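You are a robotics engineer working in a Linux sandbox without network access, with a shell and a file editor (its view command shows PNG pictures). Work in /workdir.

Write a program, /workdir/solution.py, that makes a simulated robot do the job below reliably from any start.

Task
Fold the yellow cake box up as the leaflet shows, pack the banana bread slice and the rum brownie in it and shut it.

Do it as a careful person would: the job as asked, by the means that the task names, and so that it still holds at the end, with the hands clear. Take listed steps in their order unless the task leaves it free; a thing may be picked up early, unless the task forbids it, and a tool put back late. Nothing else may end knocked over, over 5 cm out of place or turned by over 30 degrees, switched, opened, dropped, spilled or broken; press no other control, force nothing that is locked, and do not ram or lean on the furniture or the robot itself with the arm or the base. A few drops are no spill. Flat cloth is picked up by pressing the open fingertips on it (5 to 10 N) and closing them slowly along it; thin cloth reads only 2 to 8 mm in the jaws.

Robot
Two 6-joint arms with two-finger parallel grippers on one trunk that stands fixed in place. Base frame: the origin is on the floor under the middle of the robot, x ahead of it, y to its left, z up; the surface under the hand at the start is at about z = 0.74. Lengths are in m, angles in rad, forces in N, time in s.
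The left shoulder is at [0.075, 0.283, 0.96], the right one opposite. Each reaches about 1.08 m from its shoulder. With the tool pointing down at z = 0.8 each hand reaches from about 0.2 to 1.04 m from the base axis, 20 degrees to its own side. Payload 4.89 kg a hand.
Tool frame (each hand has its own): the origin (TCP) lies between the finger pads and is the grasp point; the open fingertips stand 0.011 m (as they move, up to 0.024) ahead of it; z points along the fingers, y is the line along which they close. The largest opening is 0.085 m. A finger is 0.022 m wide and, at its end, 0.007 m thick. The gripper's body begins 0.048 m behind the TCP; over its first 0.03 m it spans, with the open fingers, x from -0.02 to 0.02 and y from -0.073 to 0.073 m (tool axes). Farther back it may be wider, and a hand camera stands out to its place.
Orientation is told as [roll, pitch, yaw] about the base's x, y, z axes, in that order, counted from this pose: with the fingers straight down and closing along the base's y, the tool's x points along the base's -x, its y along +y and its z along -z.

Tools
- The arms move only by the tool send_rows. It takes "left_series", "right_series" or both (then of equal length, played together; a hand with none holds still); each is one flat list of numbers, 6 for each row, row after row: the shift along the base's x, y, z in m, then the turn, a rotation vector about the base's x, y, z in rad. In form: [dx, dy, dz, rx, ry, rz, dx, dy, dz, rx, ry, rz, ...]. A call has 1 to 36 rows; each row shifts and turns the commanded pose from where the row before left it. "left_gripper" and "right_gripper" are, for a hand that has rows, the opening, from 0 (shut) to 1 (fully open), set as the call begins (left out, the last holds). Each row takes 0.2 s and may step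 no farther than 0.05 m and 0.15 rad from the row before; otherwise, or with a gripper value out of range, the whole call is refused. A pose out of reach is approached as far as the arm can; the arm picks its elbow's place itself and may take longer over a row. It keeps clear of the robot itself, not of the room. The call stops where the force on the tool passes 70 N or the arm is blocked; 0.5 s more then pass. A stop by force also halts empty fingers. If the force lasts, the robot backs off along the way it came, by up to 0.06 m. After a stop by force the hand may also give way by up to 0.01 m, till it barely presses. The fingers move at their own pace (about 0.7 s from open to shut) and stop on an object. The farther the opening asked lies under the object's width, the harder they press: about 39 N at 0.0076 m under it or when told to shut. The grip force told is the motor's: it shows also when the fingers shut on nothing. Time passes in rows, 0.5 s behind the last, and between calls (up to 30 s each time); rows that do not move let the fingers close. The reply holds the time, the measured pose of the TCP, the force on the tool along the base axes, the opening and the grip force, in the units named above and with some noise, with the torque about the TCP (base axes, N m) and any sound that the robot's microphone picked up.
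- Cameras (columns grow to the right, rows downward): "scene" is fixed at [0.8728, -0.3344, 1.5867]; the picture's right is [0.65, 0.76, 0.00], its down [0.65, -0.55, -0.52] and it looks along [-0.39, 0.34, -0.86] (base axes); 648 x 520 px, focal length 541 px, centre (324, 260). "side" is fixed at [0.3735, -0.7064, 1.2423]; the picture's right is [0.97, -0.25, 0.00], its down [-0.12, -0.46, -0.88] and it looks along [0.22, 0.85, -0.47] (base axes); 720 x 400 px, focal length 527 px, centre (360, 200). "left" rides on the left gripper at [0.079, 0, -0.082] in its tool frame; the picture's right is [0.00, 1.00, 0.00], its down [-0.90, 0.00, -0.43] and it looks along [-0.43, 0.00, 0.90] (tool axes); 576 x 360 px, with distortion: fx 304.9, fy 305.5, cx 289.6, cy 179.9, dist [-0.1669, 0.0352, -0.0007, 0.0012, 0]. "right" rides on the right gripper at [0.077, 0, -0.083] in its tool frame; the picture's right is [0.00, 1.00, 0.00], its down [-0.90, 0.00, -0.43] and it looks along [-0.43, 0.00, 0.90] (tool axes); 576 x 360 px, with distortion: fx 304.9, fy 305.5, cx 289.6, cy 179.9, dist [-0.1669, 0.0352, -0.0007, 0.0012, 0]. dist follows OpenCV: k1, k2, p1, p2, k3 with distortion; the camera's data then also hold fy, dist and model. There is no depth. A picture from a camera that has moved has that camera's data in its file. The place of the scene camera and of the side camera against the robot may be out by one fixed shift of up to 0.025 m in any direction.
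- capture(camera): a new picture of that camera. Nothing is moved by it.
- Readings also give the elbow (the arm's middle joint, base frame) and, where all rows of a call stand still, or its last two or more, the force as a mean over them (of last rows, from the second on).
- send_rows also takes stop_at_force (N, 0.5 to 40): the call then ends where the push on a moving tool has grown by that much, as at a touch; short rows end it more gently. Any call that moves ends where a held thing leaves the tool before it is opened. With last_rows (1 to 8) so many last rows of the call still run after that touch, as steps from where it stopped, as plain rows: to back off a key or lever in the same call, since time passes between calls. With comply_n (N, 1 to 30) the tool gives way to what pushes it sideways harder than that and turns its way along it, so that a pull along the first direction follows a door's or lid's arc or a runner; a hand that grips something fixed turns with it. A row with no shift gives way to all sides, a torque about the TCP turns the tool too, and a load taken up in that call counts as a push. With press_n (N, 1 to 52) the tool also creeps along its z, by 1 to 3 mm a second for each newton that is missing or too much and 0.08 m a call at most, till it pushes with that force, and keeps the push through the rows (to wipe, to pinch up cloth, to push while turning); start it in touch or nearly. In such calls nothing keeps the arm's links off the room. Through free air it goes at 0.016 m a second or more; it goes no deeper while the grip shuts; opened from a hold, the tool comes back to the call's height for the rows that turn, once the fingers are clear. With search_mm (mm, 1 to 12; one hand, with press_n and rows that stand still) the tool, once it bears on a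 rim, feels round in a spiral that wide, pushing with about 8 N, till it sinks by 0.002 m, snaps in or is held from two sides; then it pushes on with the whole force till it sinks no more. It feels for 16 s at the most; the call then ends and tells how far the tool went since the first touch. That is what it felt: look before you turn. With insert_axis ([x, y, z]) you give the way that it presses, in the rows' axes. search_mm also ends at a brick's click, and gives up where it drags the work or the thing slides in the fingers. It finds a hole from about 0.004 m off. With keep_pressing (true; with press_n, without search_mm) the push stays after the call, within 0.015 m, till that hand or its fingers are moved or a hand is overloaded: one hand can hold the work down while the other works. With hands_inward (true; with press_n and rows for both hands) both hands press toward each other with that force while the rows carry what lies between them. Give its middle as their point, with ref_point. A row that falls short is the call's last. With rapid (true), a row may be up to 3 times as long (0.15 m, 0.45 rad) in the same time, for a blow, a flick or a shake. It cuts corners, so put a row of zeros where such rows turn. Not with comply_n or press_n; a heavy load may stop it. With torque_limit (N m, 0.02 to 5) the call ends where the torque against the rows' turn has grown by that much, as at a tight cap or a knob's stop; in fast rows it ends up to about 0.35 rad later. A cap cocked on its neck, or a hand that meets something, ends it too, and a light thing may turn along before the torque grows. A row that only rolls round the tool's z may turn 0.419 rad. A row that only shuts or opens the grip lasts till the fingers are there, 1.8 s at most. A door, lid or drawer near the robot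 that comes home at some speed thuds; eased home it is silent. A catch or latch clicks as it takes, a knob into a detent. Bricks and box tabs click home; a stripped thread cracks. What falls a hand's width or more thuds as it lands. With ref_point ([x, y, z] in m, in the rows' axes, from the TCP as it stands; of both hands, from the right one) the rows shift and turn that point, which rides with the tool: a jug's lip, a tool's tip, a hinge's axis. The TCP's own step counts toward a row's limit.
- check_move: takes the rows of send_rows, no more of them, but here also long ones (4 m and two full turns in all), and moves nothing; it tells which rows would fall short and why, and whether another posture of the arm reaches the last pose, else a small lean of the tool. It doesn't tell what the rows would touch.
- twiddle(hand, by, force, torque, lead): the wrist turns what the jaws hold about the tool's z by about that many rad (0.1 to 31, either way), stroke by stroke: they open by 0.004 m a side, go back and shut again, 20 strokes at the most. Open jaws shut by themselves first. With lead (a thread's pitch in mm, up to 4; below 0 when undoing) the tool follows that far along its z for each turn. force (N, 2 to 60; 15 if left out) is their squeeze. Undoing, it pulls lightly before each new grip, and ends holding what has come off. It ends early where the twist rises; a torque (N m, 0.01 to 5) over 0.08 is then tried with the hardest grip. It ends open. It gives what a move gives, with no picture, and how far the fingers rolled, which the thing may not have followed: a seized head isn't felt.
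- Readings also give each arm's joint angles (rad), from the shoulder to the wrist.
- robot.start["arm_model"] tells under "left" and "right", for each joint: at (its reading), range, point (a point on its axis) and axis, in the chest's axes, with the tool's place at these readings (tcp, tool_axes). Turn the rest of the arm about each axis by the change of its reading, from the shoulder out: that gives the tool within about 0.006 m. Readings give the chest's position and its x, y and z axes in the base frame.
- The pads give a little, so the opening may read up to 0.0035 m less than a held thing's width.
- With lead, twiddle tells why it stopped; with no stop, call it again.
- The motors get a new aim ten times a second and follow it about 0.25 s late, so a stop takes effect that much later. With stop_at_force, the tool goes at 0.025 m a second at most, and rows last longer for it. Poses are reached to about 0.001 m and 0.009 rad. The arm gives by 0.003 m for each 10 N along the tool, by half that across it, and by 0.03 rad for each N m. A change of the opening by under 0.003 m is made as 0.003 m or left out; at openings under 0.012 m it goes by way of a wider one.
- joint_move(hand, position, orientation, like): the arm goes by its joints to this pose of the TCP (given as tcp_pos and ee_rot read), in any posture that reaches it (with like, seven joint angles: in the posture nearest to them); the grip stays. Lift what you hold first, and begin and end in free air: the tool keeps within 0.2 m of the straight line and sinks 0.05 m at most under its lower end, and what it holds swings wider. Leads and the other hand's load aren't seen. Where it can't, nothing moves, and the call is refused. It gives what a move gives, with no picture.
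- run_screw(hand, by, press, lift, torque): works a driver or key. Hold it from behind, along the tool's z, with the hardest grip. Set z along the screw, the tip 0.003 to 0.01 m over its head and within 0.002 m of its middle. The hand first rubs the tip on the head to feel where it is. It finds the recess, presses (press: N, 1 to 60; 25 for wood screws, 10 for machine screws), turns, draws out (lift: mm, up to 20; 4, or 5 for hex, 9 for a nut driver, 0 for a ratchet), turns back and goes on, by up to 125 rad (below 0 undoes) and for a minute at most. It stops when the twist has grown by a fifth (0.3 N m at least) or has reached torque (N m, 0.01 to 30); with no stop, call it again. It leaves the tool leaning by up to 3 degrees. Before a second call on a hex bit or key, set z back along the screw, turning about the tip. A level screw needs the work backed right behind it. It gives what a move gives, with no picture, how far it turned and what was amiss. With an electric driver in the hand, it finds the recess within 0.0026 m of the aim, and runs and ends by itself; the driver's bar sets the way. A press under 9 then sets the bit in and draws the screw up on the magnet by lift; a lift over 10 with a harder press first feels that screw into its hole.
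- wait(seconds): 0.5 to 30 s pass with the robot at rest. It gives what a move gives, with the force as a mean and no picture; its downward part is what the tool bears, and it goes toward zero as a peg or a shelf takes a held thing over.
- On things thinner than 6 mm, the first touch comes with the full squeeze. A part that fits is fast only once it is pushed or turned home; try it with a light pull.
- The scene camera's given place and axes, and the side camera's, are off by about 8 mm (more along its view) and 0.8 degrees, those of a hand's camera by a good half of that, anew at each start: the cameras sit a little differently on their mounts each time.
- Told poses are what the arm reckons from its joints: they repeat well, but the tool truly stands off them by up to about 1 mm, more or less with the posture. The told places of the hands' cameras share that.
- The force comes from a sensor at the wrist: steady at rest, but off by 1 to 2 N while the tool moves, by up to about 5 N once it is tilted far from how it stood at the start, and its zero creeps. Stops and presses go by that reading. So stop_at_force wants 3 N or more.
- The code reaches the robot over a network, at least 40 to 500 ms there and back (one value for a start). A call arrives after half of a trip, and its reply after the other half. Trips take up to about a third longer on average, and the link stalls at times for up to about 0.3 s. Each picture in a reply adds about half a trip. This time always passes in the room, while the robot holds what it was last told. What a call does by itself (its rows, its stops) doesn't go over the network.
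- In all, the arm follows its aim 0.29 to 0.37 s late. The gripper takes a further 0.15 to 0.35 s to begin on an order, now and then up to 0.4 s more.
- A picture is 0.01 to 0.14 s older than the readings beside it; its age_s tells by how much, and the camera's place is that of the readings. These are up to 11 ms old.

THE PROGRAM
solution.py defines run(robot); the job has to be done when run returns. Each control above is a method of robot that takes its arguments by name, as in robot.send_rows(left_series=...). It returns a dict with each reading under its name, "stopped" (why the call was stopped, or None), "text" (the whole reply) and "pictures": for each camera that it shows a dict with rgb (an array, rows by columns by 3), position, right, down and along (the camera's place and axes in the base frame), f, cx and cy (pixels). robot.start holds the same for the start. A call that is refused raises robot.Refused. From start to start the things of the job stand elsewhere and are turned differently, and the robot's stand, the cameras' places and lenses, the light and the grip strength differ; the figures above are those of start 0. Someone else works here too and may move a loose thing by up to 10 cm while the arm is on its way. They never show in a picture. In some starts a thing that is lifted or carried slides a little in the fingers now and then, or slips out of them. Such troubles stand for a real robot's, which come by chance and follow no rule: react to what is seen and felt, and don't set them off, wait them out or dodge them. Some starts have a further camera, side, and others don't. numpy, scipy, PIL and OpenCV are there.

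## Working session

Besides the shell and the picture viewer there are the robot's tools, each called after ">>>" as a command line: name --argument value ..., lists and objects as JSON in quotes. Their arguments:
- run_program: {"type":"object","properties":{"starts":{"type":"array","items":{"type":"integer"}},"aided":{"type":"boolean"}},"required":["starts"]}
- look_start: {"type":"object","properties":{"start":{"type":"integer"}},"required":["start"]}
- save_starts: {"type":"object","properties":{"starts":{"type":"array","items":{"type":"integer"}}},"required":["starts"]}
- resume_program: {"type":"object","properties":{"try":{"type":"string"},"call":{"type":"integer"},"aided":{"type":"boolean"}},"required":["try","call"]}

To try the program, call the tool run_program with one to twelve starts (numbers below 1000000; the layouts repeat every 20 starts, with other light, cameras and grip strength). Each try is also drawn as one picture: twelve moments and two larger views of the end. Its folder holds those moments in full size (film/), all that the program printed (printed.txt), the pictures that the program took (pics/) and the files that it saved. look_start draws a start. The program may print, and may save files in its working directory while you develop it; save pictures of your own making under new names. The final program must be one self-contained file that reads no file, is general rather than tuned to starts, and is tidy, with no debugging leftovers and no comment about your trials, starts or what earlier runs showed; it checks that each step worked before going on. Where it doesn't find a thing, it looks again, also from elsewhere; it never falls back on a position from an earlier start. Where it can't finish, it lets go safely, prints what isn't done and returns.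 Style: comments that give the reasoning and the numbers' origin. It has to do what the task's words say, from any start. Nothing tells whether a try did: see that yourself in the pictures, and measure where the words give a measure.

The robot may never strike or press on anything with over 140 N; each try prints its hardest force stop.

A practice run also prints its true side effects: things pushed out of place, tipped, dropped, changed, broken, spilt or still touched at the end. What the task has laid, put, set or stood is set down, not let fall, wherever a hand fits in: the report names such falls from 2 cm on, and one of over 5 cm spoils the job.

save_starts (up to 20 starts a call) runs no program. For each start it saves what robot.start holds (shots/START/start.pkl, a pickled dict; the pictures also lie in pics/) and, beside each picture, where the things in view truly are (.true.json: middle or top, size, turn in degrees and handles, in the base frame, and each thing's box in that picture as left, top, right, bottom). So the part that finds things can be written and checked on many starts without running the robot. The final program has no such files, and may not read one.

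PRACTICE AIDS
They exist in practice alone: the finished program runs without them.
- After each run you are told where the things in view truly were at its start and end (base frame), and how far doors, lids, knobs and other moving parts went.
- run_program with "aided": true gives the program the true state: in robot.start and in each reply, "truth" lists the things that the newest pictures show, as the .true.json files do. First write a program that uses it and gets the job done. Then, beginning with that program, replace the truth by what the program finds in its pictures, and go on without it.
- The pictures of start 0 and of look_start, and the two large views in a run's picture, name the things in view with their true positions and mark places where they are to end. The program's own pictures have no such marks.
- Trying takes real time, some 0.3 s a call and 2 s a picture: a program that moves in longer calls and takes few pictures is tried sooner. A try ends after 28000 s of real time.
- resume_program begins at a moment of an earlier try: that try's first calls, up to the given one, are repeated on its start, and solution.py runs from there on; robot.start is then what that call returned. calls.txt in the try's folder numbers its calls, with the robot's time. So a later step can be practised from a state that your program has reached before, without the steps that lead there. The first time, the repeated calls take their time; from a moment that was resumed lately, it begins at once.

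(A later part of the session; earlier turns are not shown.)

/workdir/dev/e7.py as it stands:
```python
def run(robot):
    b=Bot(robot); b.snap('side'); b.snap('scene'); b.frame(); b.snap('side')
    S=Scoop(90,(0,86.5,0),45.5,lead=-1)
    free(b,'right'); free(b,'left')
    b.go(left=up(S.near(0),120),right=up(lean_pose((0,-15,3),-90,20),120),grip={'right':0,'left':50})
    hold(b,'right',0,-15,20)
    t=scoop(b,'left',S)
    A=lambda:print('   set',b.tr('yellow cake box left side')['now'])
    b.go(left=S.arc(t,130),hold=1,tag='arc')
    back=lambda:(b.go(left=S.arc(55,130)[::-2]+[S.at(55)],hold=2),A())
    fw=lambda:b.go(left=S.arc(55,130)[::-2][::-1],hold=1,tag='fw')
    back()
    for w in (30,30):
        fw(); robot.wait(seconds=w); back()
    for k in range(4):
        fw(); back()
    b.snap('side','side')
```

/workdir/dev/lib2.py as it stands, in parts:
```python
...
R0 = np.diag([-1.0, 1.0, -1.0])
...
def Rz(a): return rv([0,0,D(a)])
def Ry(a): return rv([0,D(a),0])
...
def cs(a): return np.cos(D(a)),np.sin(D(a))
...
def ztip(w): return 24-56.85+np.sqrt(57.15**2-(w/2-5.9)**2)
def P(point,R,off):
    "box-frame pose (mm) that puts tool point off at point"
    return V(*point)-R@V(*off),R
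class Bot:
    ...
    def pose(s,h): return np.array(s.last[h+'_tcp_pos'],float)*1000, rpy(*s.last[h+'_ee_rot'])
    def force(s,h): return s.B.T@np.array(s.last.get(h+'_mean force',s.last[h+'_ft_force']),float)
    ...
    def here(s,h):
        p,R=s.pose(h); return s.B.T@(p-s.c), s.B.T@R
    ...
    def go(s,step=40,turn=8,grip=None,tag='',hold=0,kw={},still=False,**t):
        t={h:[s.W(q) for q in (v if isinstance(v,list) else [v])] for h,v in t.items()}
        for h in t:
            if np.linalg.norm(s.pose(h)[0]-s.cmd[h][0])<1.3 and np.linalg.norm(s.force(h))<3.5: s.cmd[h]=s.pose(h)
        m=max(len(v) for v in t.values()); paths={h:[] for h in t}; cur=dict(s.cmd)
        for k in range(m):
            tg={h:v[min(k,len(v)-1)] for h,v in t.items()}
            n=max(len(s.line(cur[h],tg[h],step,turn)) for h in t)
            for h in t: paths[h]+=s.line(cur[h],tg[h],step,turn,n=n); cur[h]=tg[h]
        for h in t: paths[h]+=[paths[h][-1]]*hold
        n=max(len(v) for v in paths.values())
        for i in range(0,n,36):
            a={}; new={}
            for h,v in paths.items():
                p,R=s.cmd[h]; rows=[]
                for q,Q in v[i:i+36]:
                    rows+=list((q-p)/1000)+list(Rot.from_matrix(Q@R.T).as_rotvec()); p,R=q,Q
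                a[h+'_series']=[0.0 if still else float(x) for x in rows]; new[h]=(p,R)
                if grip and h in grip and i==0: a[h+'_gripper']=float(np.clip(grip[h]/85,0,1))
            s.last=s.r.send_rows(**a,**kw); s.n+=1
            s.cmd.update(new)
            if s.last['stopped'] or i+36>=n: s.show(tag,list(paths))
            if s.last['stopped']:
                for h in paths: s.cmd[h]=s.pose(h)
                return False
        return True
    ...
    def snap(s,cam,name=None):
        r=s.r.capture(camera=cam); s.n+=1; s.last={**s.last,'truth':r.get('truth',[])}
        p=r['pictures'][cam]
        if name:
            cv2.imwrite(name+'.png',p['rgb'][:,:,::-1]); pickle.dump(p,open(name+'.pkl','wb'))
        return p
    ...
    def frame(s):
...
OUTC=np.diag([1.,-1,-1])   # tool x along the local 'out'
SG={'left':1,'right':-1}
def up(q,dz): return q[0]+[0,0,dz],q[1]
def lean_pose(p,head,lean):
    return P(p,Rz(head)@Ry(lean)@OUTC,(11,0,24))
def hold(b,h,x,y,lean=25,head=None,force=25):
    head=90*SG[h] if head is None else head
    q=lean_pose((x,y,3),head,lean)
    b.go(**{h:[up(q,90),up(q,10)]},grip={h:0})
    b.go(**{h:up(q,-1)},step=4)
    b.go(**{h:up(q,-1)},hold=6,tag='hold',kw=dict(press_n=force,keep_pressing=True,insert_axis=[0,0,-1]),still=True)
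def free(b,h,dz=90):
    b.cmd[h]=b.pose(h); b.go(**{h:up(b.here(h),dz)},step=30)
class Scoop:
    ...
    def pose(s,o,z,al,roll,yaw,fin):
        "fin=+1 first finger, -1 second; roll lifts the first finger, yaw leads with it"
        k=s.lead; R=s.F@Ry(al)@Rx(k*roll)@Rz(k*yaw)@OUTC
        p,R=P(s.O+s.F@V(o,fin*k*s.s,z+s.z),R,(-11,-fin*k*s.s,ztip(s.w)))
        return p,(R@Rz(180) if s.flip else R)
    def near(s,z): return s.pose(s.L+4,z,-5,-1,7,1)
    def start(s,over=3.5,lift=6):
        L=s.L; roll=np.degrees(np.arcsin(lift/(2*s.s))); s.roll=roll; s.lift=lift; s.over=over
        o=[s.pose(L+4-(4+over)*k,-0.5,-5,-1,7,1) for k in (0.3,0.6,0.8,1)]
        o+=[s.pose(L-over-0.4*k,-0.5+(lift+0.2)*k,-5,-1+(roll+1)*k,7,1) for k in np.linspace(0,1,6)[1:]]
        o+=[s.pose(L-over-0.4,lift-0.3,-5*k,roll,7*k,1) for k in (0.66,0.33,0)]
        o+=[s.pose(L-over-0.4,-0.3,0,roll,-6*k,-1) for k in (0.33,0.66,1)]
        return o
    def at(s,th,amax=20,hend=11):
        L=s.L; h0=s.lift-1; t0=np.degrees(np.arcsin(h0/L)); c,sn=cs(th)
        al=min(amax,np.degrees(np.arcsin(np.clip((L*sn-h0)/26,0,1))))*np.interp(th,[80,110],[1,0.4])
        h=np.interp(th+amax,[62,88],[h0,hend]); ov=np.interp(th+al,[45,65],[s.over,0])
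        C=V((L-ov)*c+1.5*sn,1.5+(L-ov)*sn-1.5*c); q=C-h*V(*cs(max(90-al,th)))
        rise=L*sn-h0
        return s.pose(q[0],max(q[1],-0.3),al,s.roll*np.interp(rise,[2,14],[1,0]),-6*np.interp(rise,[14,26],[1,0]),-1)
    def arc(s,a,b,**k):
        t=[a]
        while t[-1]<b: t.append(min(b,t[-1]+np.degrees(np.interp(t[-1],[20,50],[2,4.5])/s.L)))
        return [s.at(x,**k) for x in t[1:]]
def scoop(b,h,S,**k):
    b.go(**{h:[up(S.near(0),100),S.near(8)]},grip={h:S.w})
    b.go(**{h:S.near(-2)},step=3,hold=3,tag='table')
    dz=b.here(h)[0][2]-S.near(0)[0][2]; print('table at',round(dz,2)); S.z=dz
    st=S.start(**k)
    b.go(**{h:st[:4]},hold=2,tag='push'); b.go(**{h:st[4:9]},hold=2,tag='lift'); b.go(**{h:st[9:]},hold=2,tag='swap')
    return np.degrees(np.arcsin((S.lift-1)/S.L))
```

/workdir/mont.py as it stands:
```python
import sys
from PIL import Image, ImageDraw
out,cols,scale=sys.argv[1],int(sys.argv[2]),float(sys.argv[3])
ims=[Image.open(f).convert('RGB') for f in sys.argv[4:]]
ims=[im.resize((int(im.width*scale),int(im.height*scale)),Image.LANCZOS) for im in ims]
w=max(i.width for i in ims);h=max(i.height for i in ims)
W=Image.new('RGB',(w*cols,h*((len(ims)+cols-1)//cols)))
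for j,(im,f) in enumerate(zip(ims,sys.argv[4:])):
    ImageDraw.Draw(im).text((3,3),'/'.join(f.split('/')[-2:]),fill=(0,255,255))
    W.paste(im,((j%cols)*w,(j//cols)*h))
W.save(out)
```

>>> resume_program --try "014_start7" --call 38 --aided true

```text
start 7: the program ran to its end; ended at 231 s after 31 calls; force stops 0; side effects: cake box is still touched; picture: runs/015_start7/film.png
truly, at the start (base frame, m): yellow cake box middle [0.56, -0.007, 0.741], turned -87.0 degrees; banana bread slice middle [0.641, 0.279, 0.757], turned -108.0 degrees; yellow cake box inside top [0.562, -0.006, 0.743], turned -87.0 degrees; rum brownie middle [0.61, -0.298, 0.758], turned 121.0 degrees; white cake board middle [0.61, -0.298, 0.744], turned 117.0 degrees; yellow cake box right back ear middle [0.659, -0.111, 0.741], turned to 0.0 degrees (shut 90.0, open 0.0); yellow cake box right side middle [0.566, -0.116, 0.741], turned to 0.0 degrees (shut 90.0, open 0.0); yellow cake box right lid wing middle [0.751, -0.096, 0.741], turned to 0.0 degrees (shut 90.0, open 0.0); yellow cake box right front ear middle [0.469, -0.12, 0.741], turned to -0.0 degrees (shut 90.0, open 0.0); yellow cake box left side middle [0.555, 0.102, 0.741], turned to 0.0 degrees (shut 90.0, open 0.0); yellow cake box left front ear middle [0.458, 0.098, 0.741], turned to -0.0 degrees (shut 90.0, open 0.0); yellow cake box left back ear middle [0.649, 0.107, 0.741], turned to 0.0 degrees (shut 90.0, open 0.0); green cake board middle [0.641, 0.279, 0.744], turned -104.0 degrees; yellow cake box back wall middle [0.655, -0.002, 0.741], turned to -0.0 degrees (shut 90.0, open 0.0); yellow cake box front wall middle [0.466, -0.011, 0.741], turned to -0.0 degrees (shut 90.0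, open 0.0); yellow cake box lid middle [0.743, 0.002, 0.741], turned to 0.0 degrees (shut 90.0, open 0.0)
truly, at the end (base frame, m): yellow cake box middle [0.563, -0.006, 0.741], turned -87.0 degrees; banana bread slice middle [0.641, 0.279, 0.757], turned -108.0 degrees; yellow cake box inside top [0.565, -0.006, 0.743], turned -87.0 degrees; rum brownie middle [0.61, -0.298, 0.758], turned 121.0 degrees; yellow cake box left side middle [0.557, 0.103, 0.742], turned to 1.2 degrees (shut 90.0, open 0.0); yellow cake box right side middle [0.568, -0.097, 0.764], turned to 79.0 degrees (shut 90.0, open 0.0); yellow cake box back wall middle [0.657, -0.001, 0.741], turned to 0.0 degrees (shut 90.0, open 0.0); yellow cake box front wall middle [0.469, -0.011, 0.742], turned to 0.0 degrees (shut 90.0, open 0.0); yellow cake box left back ear middle [0.651, 0.108, 0.742], turned to 0.0 degrees (shut 90.0, open 0.0); yellow cake box left front ear middle [0.461, 0.097, 0.742], turned to 0.0 degrees (shut 90.0, open 0.0); yellow cake box right back ear middle [0.662, -0.092, 0.763], turned to -1.0 degrees (shut 90.0, open 0.0); yellow cake box wall top middle [0.443, -0.013, 0.742], turned to -0.0 degrees (shut 90.0, open 0.0); yellow cake box right front ear middle [0.472, -0.103, 0.764], turned to -1.0 degrees (shut 90.0, open 0.0); yellow cake box inner wall middle [0.418, -0.014, 0.742], turned to -0.0 degrees (shut 90.0, open 0.0); green cake board middle [0.641, 0.279, 0.744], turned -104.0 degrees; yellow cake box lid middle [0.746, 0.004, 0.741], turned to -0.0 degrees (shut 90.0, open 0.0)
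truly, parts that move: yellow cake box right back ear turns from 90 (shut) to 0 (open) degrees: 0 at the start, -7.6 to 0 on the way, -1 at the end; yellow cake box right side turns from 90 (shut) to 0 (open) degrees: 0 at the start, 0 to 138.4 on the way, 79 at the end; yellow cake box right lid wing turns from 90 (shut) to 0 (open) degrees: 0 at the start, 0 to 0 on the way, -0 at the end; yellow cake box right front ear turns from 90 (shut) to 0 (open) degrees: -0 at the start, -7.6 to -0 on the way, -1 at the end; yellow cake box left side turns from 90 (shut) to 0 (open) degrees: 0 at the start, 0 to 1.3 on the way, 1.2 at the end; yellow cake box left front ear turns from 90 (shut) to 0 (open) degrees: -0 at the start, -0 to -0 on the way, 0 at the end; yellow cake box left back ear turns from 90 (shut) to 0 (open) degrees: 0 at the start, 0 to 0 on the way, 0 at the end; yellow cake box back wall turns from 90 (shut) to 0 (open) degrees: -0 at the start, -0 to -0 on the way, 0 at the end
frame [561.8  -6.3 740. ] 2.79
[9] hold r tip=(-0 -5 6) e=(-0.2 -0.3 -0.1) F=(-4.1 -1.2 21.2) op=0/23 | RBE=-1 RFE=-1 RS=79
[11] table l tip=(3 150 0) e=(1.5 -0.1 0.8) F=(2.6 5.1 28.2) op=49/8 | 
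table at -1.25
[12] push l tip=(3 147 0) e=(2.0 4.4 0.3) F=(2.3 17.2 27.3) op=49/6 | 
[13] lift l tip=(-2 146 -0) e=(-3.7 2.7 -3.2) F=(-7.6 10.8 22.6) op=50/9 | 
[14] swap l tip=(-1 142 -3) e=(-0.3 -0.1 -3.8) F=(1.8 1.7 16.3) op=50/4 | 
[15] arc l tip=(-2 77 16) e=(-1.6 0.3 -10.2) F=(-0.5 -0.2 0.0) op=51/0 | LS=1
   set 1.3
[17] fw l tip=(-1 77 16) e=(-1.3 0.2 -10.0) F=(-0.3 0.6 -0.5) op=51/0 | 
   set 1.2
[19] fw l tip=(-2 77 16) e=(-1.7 0.2 -10.3) F=(0.2 0.1 0.0) op=50/0 | 
   set 1.2
[21] fw l tip=(-2 77 16) e=(-1.8 0.4 -10.1) F=(0.2 0.1 0.7) op=51/0 | 
   set 1.2
[23] fw l tip=(-2 76 15) e=(-2.0 -0.2 -10.7) F=(0.2 -0.4 0.2) op=50/0 | 
   set 1.2
[25] fw l tip=(-2 77 16) e=(-1.8 0.5 -10.0) F=(-0.0 -0.3 0.1) op=51/0 | 
   set 1.2
[27] fw l tip=(-2 77 15) e=(-1.9 0.2 -10.7) F=(-0.4 -1.1 0.9) op=50/0 | 
   set 1.2
```

```bash
cd /workdir && python - <<'E'
s=open('dev/lib2.py').read()
s=s.replace("if np.linalg.norm(s.pose(h)[0]-s.cmd[h][0])<1.3 and np.linalg.norm(s.force(h))<3.5: s.cmd[h]=s.pose(h)","if np.linalg.norm(s.force(h))<3.2: s.cmd[h]=s.pose(h)")
s=s.replace("b.go(**{h:up(b.here(h),dz)},step=30)","b.go(**{h:up(b.here(h),dz)},step=30,hold=1); b.cmd[h]=b.pose(h)")
open('dev/lib2.py','w').write(s)
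E
cat dev/lib2.py dev/e7.py > solution.py
```

```text
(no output)
```

>>> resume_program --try "014_start7" --call 38 --aided true

```text
start 7: the program ran to its end; ended at 230 s after 31 calls; force stops 0; side effects: cake box is still touched; picture: runs/016_start7/film.png
truly, at the start (base frame, m): yellow cake box middle [0.56, -0.007, 0.741], turned -87.0 degrees; banana bread slice middle [0.641, 0.279, 0.757], turned -108.0 degrees; yellow cake box inside top [0.562, -0.006, 0.743], turned -87.0 degrees; rum brownie middle [0.61, -0.298, 0.758], turned 121.0 degrees; white cake board middle [0.61, -0.298, 0.744], turned 117.0 degrees; yellow cake box right back ear middle [0.659, -0.111, 0.741], turned to 0.0 degrees (shut 90.0, open 0.0); yellow cake box right side middle [0.566, -0.116, 0.741], turned to 0.0 degrees (shut 90.0, open 0.0); yellow cake box right lid wing middle [0.751, -0.096, 0.741], turned to 0.0 degrees (shut 90.0, open 0.0); yellow cake box right front ear middle [0.469, -0.12, 0.741], turned to -0.0 degrees (shut 90.0, open 0.0); yellow cake box left side middle [0.555, 0.102, 0.741], turned to 0.0 degrees (shut 90.0, open 0.0); yellow cake box left front ear middle [0.458, 0.098, 0.741], turned to -0.0 degrees (shut 90.0, open 0.0); yellow cake box left back ear middle [0.649, 0.107, 0.741], turned to 0.0 degrees (shut 90.0, open 0.0); green cake board middle [0.641, 0.279, 0.744], turned -104.0 degrees; yellow cake box back wall middle [0.655, -0.002, 0.741], turned to -0.0 degrees (shut 90.0, open 0.0); yellow cake box front wall middle [0.466, -0.011, 0.741], turned to -0.0 degrees (shut 90.0, open 0.0); yellow cake box lid middle [0.743, 0.002, 0.741], turned to 0.0 degrees (shut 90.0, open 0.0)
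truly, at the end (base frame, m): yellow cake box middle [0.563, -0.006, 0.741], turned -87.0 degrees; banana bread slice middle [0.641, 0.279, 0.757], turned -108.0 degrees; yellow cake box inside top [0.565, -0.006, 0.743], turned -87.0 degrees; rum brownie middle [0.61, -0.298, 0.758], turned 121.0 degrees; yellow cake box left side middle [0.558, 0.086, 0.764], turned to 76.4 degrees (shut 90.0, open 0.0); yellow cake box right side middle [0.568, -0.097, 0.764], turned to 79.0 degrees (shut 90.0, open 0.0); yellow cake box back wall middle [0.657, -0.001, 0.741], turned to 0.0 degrees (shut 90.0, open 0.0); yellow cake box front wall middle [0.469, -0.011, 0.742], turned to 0.0 degrees (shut 90.0, open 0.0); yellow cake box left back ear middle [0.652, 0.09, 0.763], turned to 0.0 degrees (shut 90.0, open 0.0); yellow cake box left front ear middle [0.462, 0.081, 0.763], turned to 0.0 degrees (shut 90.0, open 0.0); yellow cake box right back ear middle [0.661, -0.092, 0.763], turned to -1.0 degrees (shut 90.0, open 0.0); yellow cake box wall top middle [0.443, -0.012, 0.742], turned to -0.0 degrees (shut 90.0, open 0.0); yellow cake box right front ear middle [0.471, -0.102, 0.764], turned to -1.0 degrees (shut 90.0, open 0.0); yellow cake box inner wall middle [0.418, -0.013, 0.742], turned to -0.0 degrees (shut 90.0, open 0.0); green cake board middle [0.641, 0.279, 0.744], turned -104.0 degrees; yellow cake box lid middle [0.746, 0.003, 0.741], turned to -0.0 degrees (shut 90.0, open 0.0)
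truly, parts that move: yellow cake box right back ear turns from 90 (shut) to 0 (open) degrees: 0 at the start, -1.1 to 0 on the way, -1 at the end; yellow cake box right side turns from 90 (shut) to 0 (open) degrees: 0 at the start, 0 to 79 on the way, 79 at the end; yellow cake box right lid wing turns from 90 (shut) to 0 (open) degrees: 0 at the start, 0 to 0 on the way, 0 at the end; yellow cake box right front ear turns from 90 (shut) to 0 (open) degrees: -0 at the start, -1 to -0 on the way, -1 at the end; yellow cake box left side turns from 90 (shut) to 0 (open) degrees: 0 at the start, 0 to 129 on the way, 76.4 at the end; yellow cake box left front ear turns from 90 (shut) to 0 (open) degrees: -0 at the start, -0 to -0 on the way, 0 at the end; yellow cake box left back ear turns from 90 (shut) to 0 (open) degrees: 0 at the start, 0 to 0 on the way, 0 at the end; yellow cake box back wall turns from 90 (shut) to 0 (open) degrees: -0 at the start, -0 to -0 on the way, 0 at the end
frame [561.8  -6.3 740. ] 2.79
[9] hold r tip=(-0 -5 6) e=(-0.3 0.0 -0.0) F=(-4.2 -2.0 21.3) op=0/23 | RBE=-1 RFE=-1 RS=79
[11] table l tip=(2 150 1) e=(0.9 -0.1 1.7) F=(-0.3 0.1 4.9) op=50/0 | 
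table at -0.35
[12] push l tip=(2 146 2) e=(0.6 2.6 0.8) F=(0.3 10.3 3.1) op=50/0 | 
[13] lift l tip=(2 145 4) e=(0.8 2.5 -0.2) F=(2.2 7.3 0.8) op=50/0 | LS=7
[14] swap l tip=(-1 144 3) e=(0.5 2.2 0.6) F=(0.6 7.5 2.9) op=50/0 | 
[15] arc l tip=(1 77 28) e=(0.6 0.6 0.8) F=(-0.8 3.2 2.9) op=50/0 | LS=128
   set 65.8
[17] fw l tip=(0 77 27) e=(0.2 0.3 0.3) F=(-0.5 3.3 0.6) op=50/0 | LS=129
   set 76.3
[19] fw l tip=(1 77 28) e=(0.6 0.6 0.8) F=(0.3 1.9 2.7) op=50/0 | LS=128
   set 76.3
[21] fw l tip=(-0 77 27) e=(-0.3 0.4 0.1) F=(-0.5 2.6 1.5) op=50/0 | LS=129
   set 76.4
[23] fw l tip=(0 77 28) e=(0.4 0.5 0.5) F=(-0.3 3.4 0.9) op=50/0 | 
   set 76.4
[25] fw l tip=(0 77 28) e=(0.5 0.9 0.9) F=(-0.4 2.9 1.4) op=50/0 | LS=128
   set 76.4
[27] fw l tip=(-0 76 28) e=(-0.1 0.2 1.0) F=(0.0 2.1 1.5) op=50/0 | 
   set 76.4
```

```bash
cd /workdir && cat >> dev/lib2.py <<'E'
def ear(b,h,ex,end=155,wait=0,z=14,d=34,r=14):
    sg=SG[h]; R=Rz(90*sg)@OUTC
    def q(f):
        c,s=cs(f); return P((ex*(68.2+d*c+r*s),sg*(88-d*s+r*c),z),R,(0,0,24))
    b.go(**{h:[up(q(-28),60),q(-28)]},grip={h:0},step=25)
    b.go(**{h:[q(f) for f in np.linspace(-28,end,20)[1:]]},hold=2,tag='ear')
    if wait: b.last={**b.last,**b.r.wait(seconds=wait)}
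    b.go(**{h:[q(f) for f in np.linspace(end,55,6)[1:]]+[up(q(55),60)]},hold=1,step=25,tag='rel')
E
cat > dev/e8.py <<'E'
def run(robot):
    b=Bot(robot); b.snap('scene'); b.snap('side'); b.frame()
    free(b,'left',60)
    ear(b,'left',-1); ear(b,'left',1,160,12)
    free(b,'right')
    b.go(right=P((0,-150,130),Rz(-90)@OUTC,(0,0,24)),left=up(lean_pose((0,25,3),90,22),120))
    hold(b,'left',0,25,22)
    ear(b,'right',1,160,12); ear(b,'right',-1)
    b.snap('side','side1')
    S=Scoop(180,(-71.5,0,0),93.5,w=30)
    b.go(right=up(S.near(0),110),grip={'right':30})
    t=scoop(b,'right',S)
    for e in (15,30,45,60,80,95):
        b.go(right=S.arc(t,e),hold=2,tag=f'arc{e}'); t=e
    b.snap('side','side2'); b.snap('scene','scene2')
E
cat dev/lib2.py dev/e8.py > solution.py; tail -1 runs/016_start7/calls.txt
```

```text
69 229.7 s capture
```

>>> resume_program --try "016_start7" --call 69 --aided true

```text
start 7: the program ran to its end; ended at 337 s after 37 calls; force stops 0; side effects: cake box is still touched; cake box inner is still touched; picture: runs/017_start7/film.png
truly, at the start (base frame, m): yellow cake box middle [0.56, -0.007, 0.741], turned -87.0 degrees; banana bread slice middle [0.641, 0.279, 0.757], turned -108.0 degrees; yellow cake box inside top [0.562, -0.006, 0.743], turned -87.0 degrees; rum brownie middle [0.61, -0.298, 0.758], turned 121.0 degrees; white cake board middle [0.61, -0.298, 0.744], turned 117.0 degrees; yellow cake box right back ear middle [0.659, -0.111, 0.741], turned to 0.0 degrees (shut 90.0, open 0.0); yellow cake box right side middle [0.566, -0.116, 0.741], turned to 0.0 degrees (shut 90.0, open 0.0); yellow cake box right lid wing middle [0.751, -0.096, 0.741], turned to 0.0 degrees (shut 90.0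, open 0.0); yellow cake box right front ear middle [0.469, -0.12, 0.741], turned to -0.0 degrees (shut 90.0, open 0.0); yellow cake box left side middle [0.555, 0.102, 0.741], turned to 0.0 degrees (shut 90.0, open 0.0); yellow cake box left front ear middle [0.458, 0.098, 0.741], turned to -0.0 degrees (shut 90.0, open 0.0); yellow cake box left back ear middle [0.649, 0.107, 0.741], turned to 0.0 degrees (shut 90.0, open 0.0); green cake board middle [0.641, 0.279, 0.744], turned -104.0 degrees; yellow cake box back wall middle [0.655, -0.002, 0.741], turned to -0.0 degrees (shut 90.0, open 0.0); yellow cake box front wall middle [0.466, -0.011, 0.741], turned to -0.0 degrees (shut 90.0, open 0.0); yellow cake box lid middle [0.743, 0.002, 0.741], turned to 0.0 degrees (shut 90.0, open 0.0)
truly, at the end (base frame, m): yellow cake box middle [0.565, -0.006, 0.741], turned -87.0 degrees; banana bread slice middle [0.641, 0.279, 0.757], turned -108.0 degrees; yellow cake box inside top [0.567, -0.006, 0.743], turned -87.0 degrees; rum brownie middle [0.61, -0.298, 0.758], turned 121.0 degrees; yellow cake box inner wall middle [0.497, -0.01, 0.815], turned to 5.7 degrees (shut 90.0, open 0.0); yellow cake box wall top middle [0.493, -0.01, 0.79], turned to 6.7 degrees (shut 90.0, open 0.0); yellow cake box left side middle [0.56, 0.087, 0.763], turned to 72.2 degrees (shut 90.0, open 0.0); yellow cake box front wall middle [0.493, -0.01, 0.764], turned to 88.4 degrees (shut 90.0, open 0.0); yellow cake box left back ear middle [0.628, 0.067, 0.771], turned to 93.3 degrees (shut 90.0, open 0.0); yellow cake box left front ear middle [0.493, 0.056, 0.772], turned to 89.0 degrees (shut 90.0, open 0.0); yellow cake box right front ear middle [0.5, -0.075, 0.771], turned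 to 89.1 degrees (shut 90.0, open 0.0); yellow cake box back wall middle [0.659, -0.001, 0.741], turned to 0.0 degrees (shut 90.0, open 0.0); yellow cake box right back ear middle [0.635, -0.07, 0.77], turned to 93.5 degrees (shut 90.0, open 0.0); yellow cake box right side middle [0.57, -0.098, 0.763], turned to 74.8 degrees (shut 90.0, open 0.0); yellow cake box lid middle [0.748, 0.004, 0.742], turned to -0.0 degrees (shut 90.0, open 0.0); yellow cake box left lid wing middle [0.746, 0.103, 0.742], turned to 0.0 degrees (shut 90.0, open 0.0)
truly, parts that move: yellow cake box right back ear turns from 90 (shut) to 0 (open) degrees: 0 at the start, -1.1 to 156.8 on the way, 93.5 at the end; yellow cake box right side turns from 90 (shut) to 0 (open) degrees: 0 at the start, 0 to 79 on the way, 74.8 at the end; yellow cake box right lid wing turns from 90 (shut) to 0 (open) degrees: 0 at the start, 0 to 0 on the way, 0 at the end; yellow cake box right front ear turns from 90 (shut) to 0 (open) degrees: -0 at the start, -1 to 150.8 on the way, 89.1 at the end; yellow cake box left side turns from 90 (shut) to 0 (open) degrees: 0 at the start, 0 to 129 on the way, 72.2 at the end; yellow cake box left front ear turns from 90 (shut) to 0 (open) degrees: -0 at the start, -0 to 152.5 on the way, 89 at the end; yellow cake box left back ear turns from 90 (shut) to 0 (open) degrees: 0 at the start, 0 to 155.9 on the way, 93.3 at the end; yellow cake box back wall turns from 90 (shut) to 0 (open) degrees: -0 at the start, -0 to -0 on the way, 0 at the end
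frame [562.8  -6.  740. ] 2.85
[5] ear l tip=(-43 61 14) e=(-0.0 -0.2 0.3) F=(-0.3 -0.7 -0.1) op=0/25 | LFE=152 LS=73 RBE=-1 RFE=-1 RS=79
[6] rel l tip=(-99 68 73) e=(0.4 -0.2 -0.6) F=(-0.3 0.0 0.1) op=0/24 | LFE=80
[8] ear l tip=(41 63 15) e=(-0.4 -0.5 0.5) F=(0.4 -0.5 0.8) op=0/25 | LBE=156
[9] rel l tip=(99 69 74) e=(-0.0 0.4 -0.1) F=(0.3 0.2 -0.2) op=0/24 | LBE=93
[14] hold l tip=(1 14 6) e=(1.1 -0.3 0.2) F=(-6.3 1.3 21.3) op=0/23 | 
[16] ear r tip=(42 -63 14) e=(0.6 -0.2 0.1) F=(1.8 -0.0 1.0) op=0/26 | RBE=157 RS=74
[17] rel r tip=(99 -68 74) e=(-0.3 0.1 -0.4) F=(1.0 -0.3 0.2) op=0/25 | RBE=94
[19] ear r tip=(-44 -61 14) e=(-0.4 0.1 0.0) F=(0.4 0.3 0.9) op=0/26 | RFE=151 RS=76
[20] rel r tip=(-99 -69 74) e=(-0.2 -0.6 0.3) F=(0.7 -0.4 0.1) op=0/25 | RFE=79
[24] table r tip=(-182 -1 1) e=(-0.3 0.4 1.6) F=(-0.8 -2.2 7.4) op=30/1 | 
table at -0.42
[25] push r tip=(-179 -2 1) e=(-3.8 -0.0 0.8) F=(-8.8 -0.8 6.5) op=30/0 | 
[26] lift r tip=(-177 -2 4) e=(-2.7 -0.7 0.3) F=(-8.5 -2.6 5.0) op=30/1 | FW=2 IW=2 WT=2 box=[ 2. -0. -0.],0,0
[27] swap r tip=(-177 2 2) e=(-2.6 0.1 0.4) F=(-6.2 0.1 5.4) op=30/0 | box=[ 2. -0. -0.],0,0
[28] arc15 r tip=(-170 1 13) e=(-1.4 -0.1 -0.8) F=(-2.4 0.9 -1.1) op=30/0 | FW=10 IW=5 WT=5 box=[ 2. -0. -0.],0,0
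[29] arc30 r tip=(-159 -0 37) e=(0.5 -0.2 0.5) F=(-0.7 0.4 -1.2) op=30/0 | FW=20 IW=9 WT=11 box=[ 2. -0. -0.],0,0
[30] arc45 r tip=(-147 0 57) e=(0.2 0.1 -0.5) F=(0.5 0.7 -2.4) op=30/0 | FW=34 box=[ 2. -0. -0.],0,0
[31] arc60 r tip=(-126 -0 69) e=(0.4 -0.3 0.4) F=(0.2 -0.9 -1.3) op=30/0 | FW=50 IW=8 WT=9 box=[ 2. -0. -0.],0,0
[32] arc80 r tip=(-98 1 79) e=(-0.7 0.4 0.2) F=(0.3 0.6 -1.0) op=30/0 | FW=72 IW=7 LFE=83 RFE=84 RS=75 WT=8 box=[ 2. -0. -0.],0,0
[33] arc95 r tip=(-76 -0 80) e=(0.1 -0.2 -0.4) F=(-0.1 0.1 -0.5) op=30/0 | FW=88 IW=6 LFE=89 RFE=89 WT=7 box=[ 2. -0. -0.],0,0
```

```bash
cd /workdir && cat > crop.py <<'E'
import sys,cv2,numpy as np
# crop.py out cols x0 y0 x1 y1 scale files
o=sys.argv[1]; c=int(sys.argv[2]); x0,y0,x1,y1=map(int,sys.argv[3:7]); s=float(sys.argv[7])
ims=[cv2.resize(cv2.imread(f)[y0:y1,x0:x1],None,fx=s,fy=s,interpolation=cv2.INTER_CUBIC) for f in sys.argv[8:]]
for im,f in zip(ims,sys.argv[8:]): cv2.putText(im,f.split('/')[-1],(3,12),0,0.45,(255,255,0))
ims+=[ims[0]*0]*(-len(ims)%c)
cv2.imwrite(o,np.vstack([np.hstack(ims[i:i+c]) for i in range(0,len(ims),c)]))
E
python mont.py v/a.png 2 1 runs/017_start7/side1.png runs/017_start7/side2.png; tail -3 runs/017_start7/calls.txt
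```

```text
104 336.5 s send_rows
105 336.6 s capture
106 336.9 s capture
```

View /workdir/v/a.png

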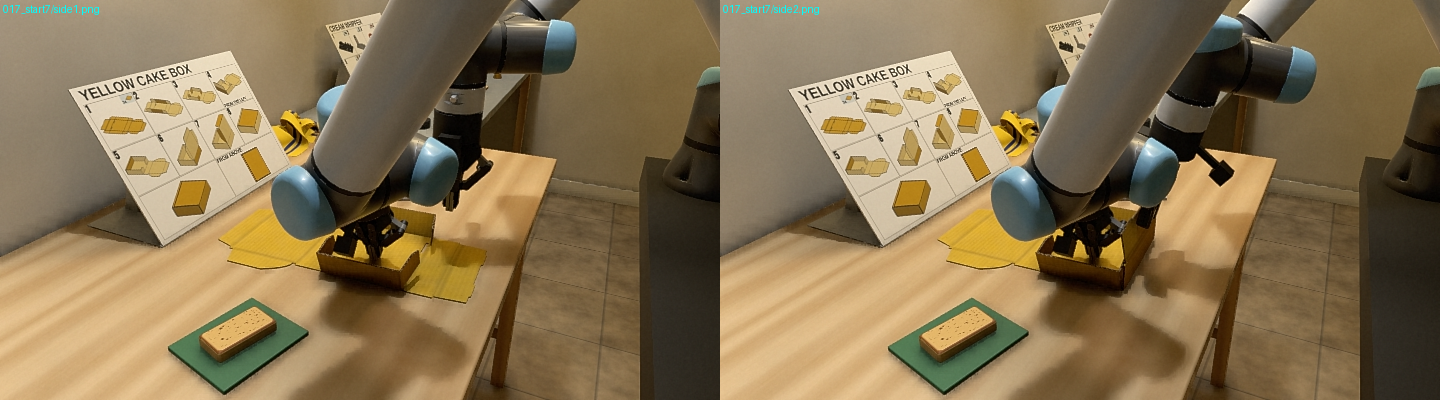

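```bash
cd /workdir && cat > dev/e9.py <<'E'
def run(robot):
    b=Bot(robot); b.snap('side'); b.frame()
    S=Scoop(180,(-71.5,0,0),93.5,w=30); S.start(); w=32
    b.go(right=S.arc(35,95)[::-4]+[S.at(30)],hold=1,tag='rel')
    def T(x,z,tilt=20): return P((x,0,z),Ry(-tilt)@Rz(-90)@OUTC,(0,-w/2-3.3,ztip(w)))
    def A(th):
        c,s=cs(th); return T(-71.5-80*c-9*s,1.5+80*s-9*c)
    def Bq(psi):
        c,s=cs(psi); c1,s1=cs(psi/2); d=np.interp(psi,[0,90],[30,27]); r=np.interp(psi,[50,90],[9,2])
        return T(-71.5+6.6*s1+d*s-r*c,46.7+6.6*c1+d*c+r*s)
    b.go(right=[A(30)],grip={'right':w},step=15,tag='turned')
    b.go(right=[A(t) for t in np.linspace(30,88,12)[1:]],hold=1,tag='up')
    for a,e in ((0,25),(25,50),(50,75),(75,95)):
        b.go(right=[Bq(t) for t in np.linspace(a,e,5)[1:]],hold=2,tag=f'psi{e}')
    b.snap('side','s1')
    for z,tl in ((42,15),(32,10),(22,5),(12,0)):
        b.go(right=T(-73+35.3*cs(tl)[0],z,tl),step=3,turn=2,hold=2,tag=f'z{z}')
    b.snap('side','s2')
    for w in (25,18,13,8):
        b.go(right=P((-73,0,12),Rz(-90)@OUTC,(0,w/2,ztip(w))),grip={'right':w},step=1,hold=4,tag=f'w{w}')
    b.snap('side','s3')
    b.go(right=b.here('right'),grip={'right':30},hold=5,tag='open')
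    b.go(right=up(b.here('right'),80),hold=2,tag='away')
    b.snap('side','s4'); b.snap('right','r')
E
cat dev/lib2.py dev/e9.py > solution.py
```

```text
(no output)
```

>>> resume_program --try "017_start7" --call 106 --aided true

```text
start 7: the program ran to its end; ended at 400 s after 24 calls; force stops 3, the hardest at 78 N; side effects: cake box is still touched; picture: runs/018_start7/film.png
truly, at the start (base frame, m): yellow cake box middle [0.56, -0.007, 0.741], turned -87.0 degrees; banana bread slice middle [0.641, 0.279, 0.757], turned -108.0 degrees; yellow cake box inside top [0.562, -0.006, 0.743], turned -87.0 degrees; rum brownie middle [0.61, -0.298, 0.758], turned 121.0 degrees; white cake board middle [0.61, -0.298, 0.744], turned 117.0 degrees; yellow cake box right back ear middle [0.659, -0.111, 0.741], turned to 0.0 degrees (shut 90.0, open 0.0); yellow cake box right side middle [0.566, -0.116, 0.741], turned to 0.0 degrees (shut 90.0, open 0.0); yellow cake box right lid wing middle [0.751, -0.096, 0.741], turned to 0.0 degrees (shut 90.0, open 0.0); yellow cake box right front ear middle [0.469, -0.12, 0.741], turned to -0.0 degrees (shut 90.0, open 0.0); yellow cake box left side middle [0.555, 0.102, 0.741], turned to 0.0 degrees (shut 90.0, open 0.0); yellow cake box left front ear middle [0.458, 0.098, 0.741], turned to -0.0 degrees (shut 90.0, open 0.0); yellow cake box left back ear middle [0.649, 0.107, 0.741], turned to 0.0 degrees (shut 90.0, open 0.0); green cake board middle [0.641, 0.279, 0.744], turned -104.0 degrees; yellow cake box back wall middle [0.655, -0.002, 0.741], turned to -0.0 degrees (shut 90.0, open 0.0); yellow cake box front wall middle [0.466, -0.011, 0.741], turned to -0.0 degrees (shut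 90.0, open 0.0); yellow cake box lid middle [0.743, 0.002, 0.741], turned to 0.0 degrees (shut 90.0, open 0.0)
truly, at the end (base frame, m): yellow cake box middle [0.573, -0.002, 0.741], turned -83.0 degrees; banana bread slice middle [0.641, 0.279, 0.757], turned -108.0 degrees; yellow cake box inside top [0.575, -0.002, 0.743], turned -83.0 degrees; rum brownie middle [0.61, -0.298, 0.758], turned 121.0 degrees; yellow cake box inner wall middle [0.481, -0.013, 0.804], turned to 52.1 degrees (shut 90.0, open 0.0); yellow cake box left side middle [0.563, 0.089, 0.764], turned to 76.7 degrees (shut 90.0, open 0.0); yellow cake box left back ear middle [0.632, 0.072, 0.769], turned to 93.2 degrees (shut 90.0, open 0.0); yellow cake box wall top middle [0.474, -0.014, 0.781], turned to 7.1 degrees (shut 90.0, open 0.0); yellow cake box left front ear middle [0.493, 0.053, 0.77], turned to 79.5 degrees (shut 90.0, open 0.0); yellow cake box front wall middle [0.489, -0.012, 0.76], turned to 53.6 degrees (shut 90.0, open 0.0); yellow cake box back wall middle [0.667, 0.008, 0.742], turned to 0.0 degrees (shut 90.0, open 0.0); yellow cake box right back ear middle [0.647, -0.06, 0.768], turned to 93.3 degrees (shut 90.0, open 0.0); yellow cake box right front ear middle [0.508, -0.073, 0.769], turned to 79.5 degrees (shut 90.0, open 0.0); yellow cake box right side middle [0.584, -0.092, 0.764], turned to 79.0 degrees (shut 90.0, open 0.0); yellow cake box lid middle [0.755, 0.019, 0.741], turned to -0.0 degrees (shut 90.0, open 0.0); yellow cake box left lid wing middle [0.747, 0.117, 0.742], turned to 0.2 degrees (shut 90.0, open 0.0)
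truly, parts that move: yellow cake box right back ear turns from 90 (shut) to 0 (open) degrees: 0 at the start, -1 to 156.8 on the way, 93.3 at the end; yellow cake box right side turns from 90 (shut) to 0 (open) degrees: 0 at the start, 0 to 79.1 on the way, 79 at the end; yellow cake box right lid wing turns from 90 (shut) to 0 (open) degrees: 0 at the start, 0 to 0 on the way, 0 at the end; yellow cake box right front ear turns from 90 (shut) to 0 (open) degrees: -0 at the start, -1 to 150.8 on the way, 79.5 at the end; yellow cake box left side turns from 90 (shut) to 0 (open) degrees: 0 at the start, 0 to 79.1 on the way, 76.7 at the end; yellow cake box left front ear turns from 90 (shut) to 0 (open) degrees: -0 at the start, -0 to 152.5 on the way, 79.5 at the end; yellow cake box left back ear turns from 90 (shut) to 0 (open) degrees: 0 at the start, 0 to 155.9 on the way, 93.2 at the end; yellow cake box back wall turns from 90 (shut) to 0 (open) degrees: -0 at the start, -0 to -0 on the way, 0 at the end
frame [565.3  -6.  740. ] 3.1
[2] rel r tip=(-159 0 37) e=(0.3 0.2 0.2) F=(1.9 -0.6 -0.3) op=30/0 | FW=45 IW=1 LBE=93 LFE=80 LS=72 RBE=94 RFE=79 RS=75 WT=1
[3] turned r tip=(-163 0 27) e=(0.3 0.4 -0.4) F=(2.2 0.1 -0.8) op=33/0 | 
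[4] up r tip=(-101 -0 74) e=(0.6 -0.4 -0.1) F=(0.4 -0.9 -2.5) op=33/0 | FW=85 IW=3 LFE=88 RFE=88 WT=4
[5] psi25 r tip=(-84 1 78) e=(-0.5 0.5 1.5) F=(-1.8 1.4 1.7) op=33/0 | FW=91 IW=5 LFE=92 RFE=92 WT=6
[6] psi50 r tip=(-72 0 72) e=(-0.5 0.2 0.6) F=(-2.2 -0.7 2.6) op=34/0 | 
[7] psi75 r tip=(-61 0 59) e=(-0.4 0.3 1.5) F=(-0.9 0.1 6.9) op=36/1 | IW=4 LFE=94 RFE=95
[8] psi95 r tip=(-59 1 54) e=(-1.1 0.6 9.4) F=(-8.3 -2.5 23.8) op=39/10 | FW=95 IW=1 LFE=105 RFE=107 WT=3
[10] z42 r tip=(-60 0 54) e=(-3.2 0.3 16.5) F=(-18.8 -5.9 41.4) op=37/8 | FW=94 IW=3 LFE=101 RFE=102 WT=5
[11] z32 r tip=(-61 1 56) e=(-4.5 0.6 26.4) F=(-32.6 -9.3 60.2) op=38/0 STOP stopped in row 5 (right hand): the force on the tool passed its limit  | FW=91 IW=6 LFE=93 RFE=92 WT=8 box=[ 2. -0. -0.],-0,0
[12] z22 r tip=(-59 1 54) e=(-3.5 1.1 33.2) F=(-2.0 -0.6 6.7) op=39/0 STOP stopped in row 11 (right hand): the force on the tool passed its limit | IW=9 WT=10 box=[ 2.  1. -0.],-0,0
[13] z12 r tip=(-58 2 53) e=(-2.9 1.4 40.2) F=(0.5 -3.0 7.3) op=40/2 STOP stopped in row 11 (right hand): the force on the tool passed its limit | IW=10 LFE=94 WT=13 box=[ 3.  1. -0.],-0,0
[16] w25 r tip=(-59 2 21) e=(1.5 1.6 5.3) F=(-0.4 -2.2 20.6) op=52/10 | FW=82 IW=78 LFE=91 LS=75 RFE=89 WT=10 box=[ 4.  2. -0.],1,0
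[17] w18 r tip=(-63 2 17) e=(0.9 1.5 2.0) F=(2.7 -2.0 10.1) op=51/11 | FW=77 IW=86 LFE=86 LS=78 RFE=86 RS=78 WT=12 box=[ 3.  2. -0.],1,0
[18] w13 r tip=(-66 2 15) e=(0.5 1.5 1.1) F=(-0.4 -3.2 11.3) op=42/10 | FW=79 IW=88 LFE=87 RFE=87 box=[ 3.  2. -0.],1,0
[19] w8 r tip=(-67 2 15) e=(1.8 1.7 1.1) F=(2.9 -2.7 8.8) op=41/10 | FW=78 IW=89 LS=79 RS=79 box=[ 3.  2. -0.],1,0
[21] open r tip=(-68 3 15) e=(-0.4 0.8 0.0) F=(0.1 -5.4 7.5) op=41/10 | box=[ 3.  2. -0.],1,0
[22] away r tip=(-69 4 91) e=(-0.8 2.0 -3.2) F=(0.8 -0.4 0.9) op=31/0 STOP stopped in row 4 (right hand): the held thing left the tool; the comma | FW=54 IW=52 LFE=80 LS=77 RFE=80 WT=7 box=[ 8.  4. -0.],4,0
```

```bash
cd /workdir && python crop.py v/a.png 4 300 130 540 330 2 runs/018_start7/s?.png
```

```text
(no output)
```

View /workdir/v/a.png

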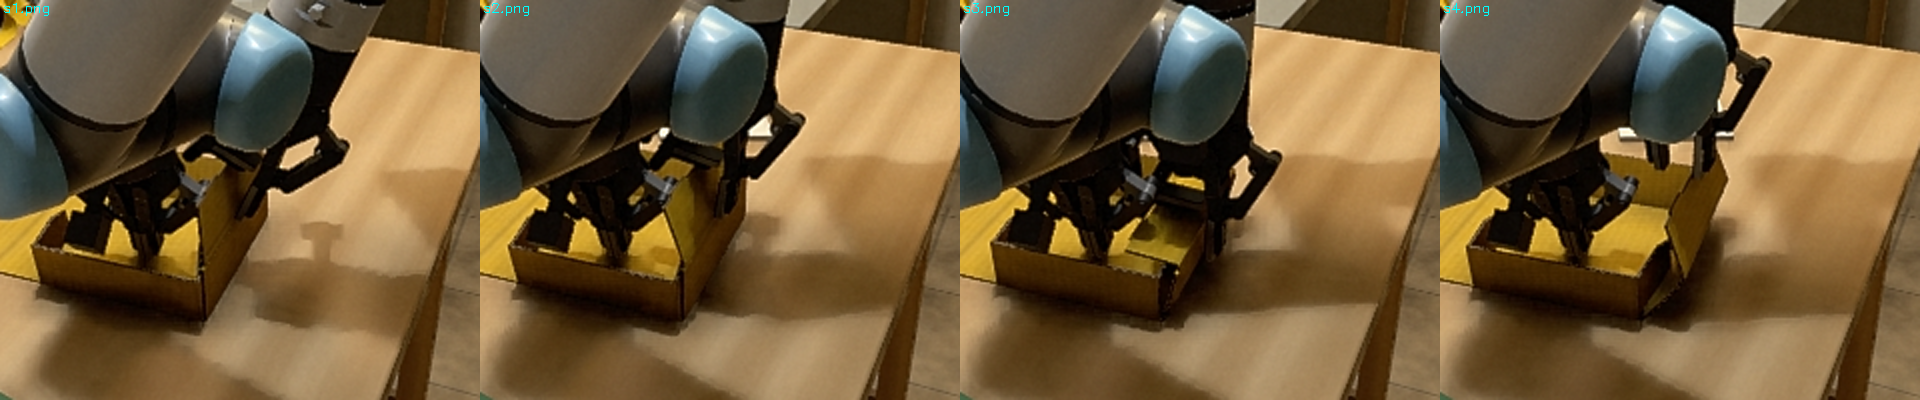

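```bash
cd /workdir && cat > dev/e10.py <<'E'
def run(robot):
    b=Bot(robot); b.snap('side'); b.frame()
    S=Scoop(180,(-71.5,0,0),93.5,w=30); S.start()
    b.go(right=S.arc(35,95)[::-4]+[S.at(30)],hold=1,tag='rel')
    free(b,'left',20); 
    q=lean_pose((28,48,3),90,22); b.go(left=up(q,10)); b.go(left=up(q,-1),step=4)
    b.go(left=up(q,-1),hold=6,tag='hold',kw=dict(press_n=25,keep_pressing=True,insert_axis=[0,0,-1]),still=True)
    b.go(right=S.arc(30,90)[::2],hold=1,tag='up')
    def T(x,z): return P((x,0,z),R0,(0,0,ztip(30)))
    def Bq(psi):
        c,s=cs(psi); return T(-70+33*s-1.5*c-11,48+33*c+1.5*s)
    for a,e in ((0,20),(20,40),(40,60)):
        b.go(right=[Bq(t) for t in np.linspace(a,e,5)[1:]],hold=2,tag=f'psi{e}')
    for x,z in ((-43,61),(-34,55),(-29,47),(-30,39),(-33,30),(-38,21),(-45,14)):
        ok=b.go(right=T(x,z),step=3,hold=2,tag=f'z{z}')
        if z in (55,39,21,14): b.snap('side',f's{99-z}')
        if np.linalg.norm(b.force('right'))>25: break
E
cat dev/lib2.py dev/e10.py > solution.py
```

```text
(no output)
```

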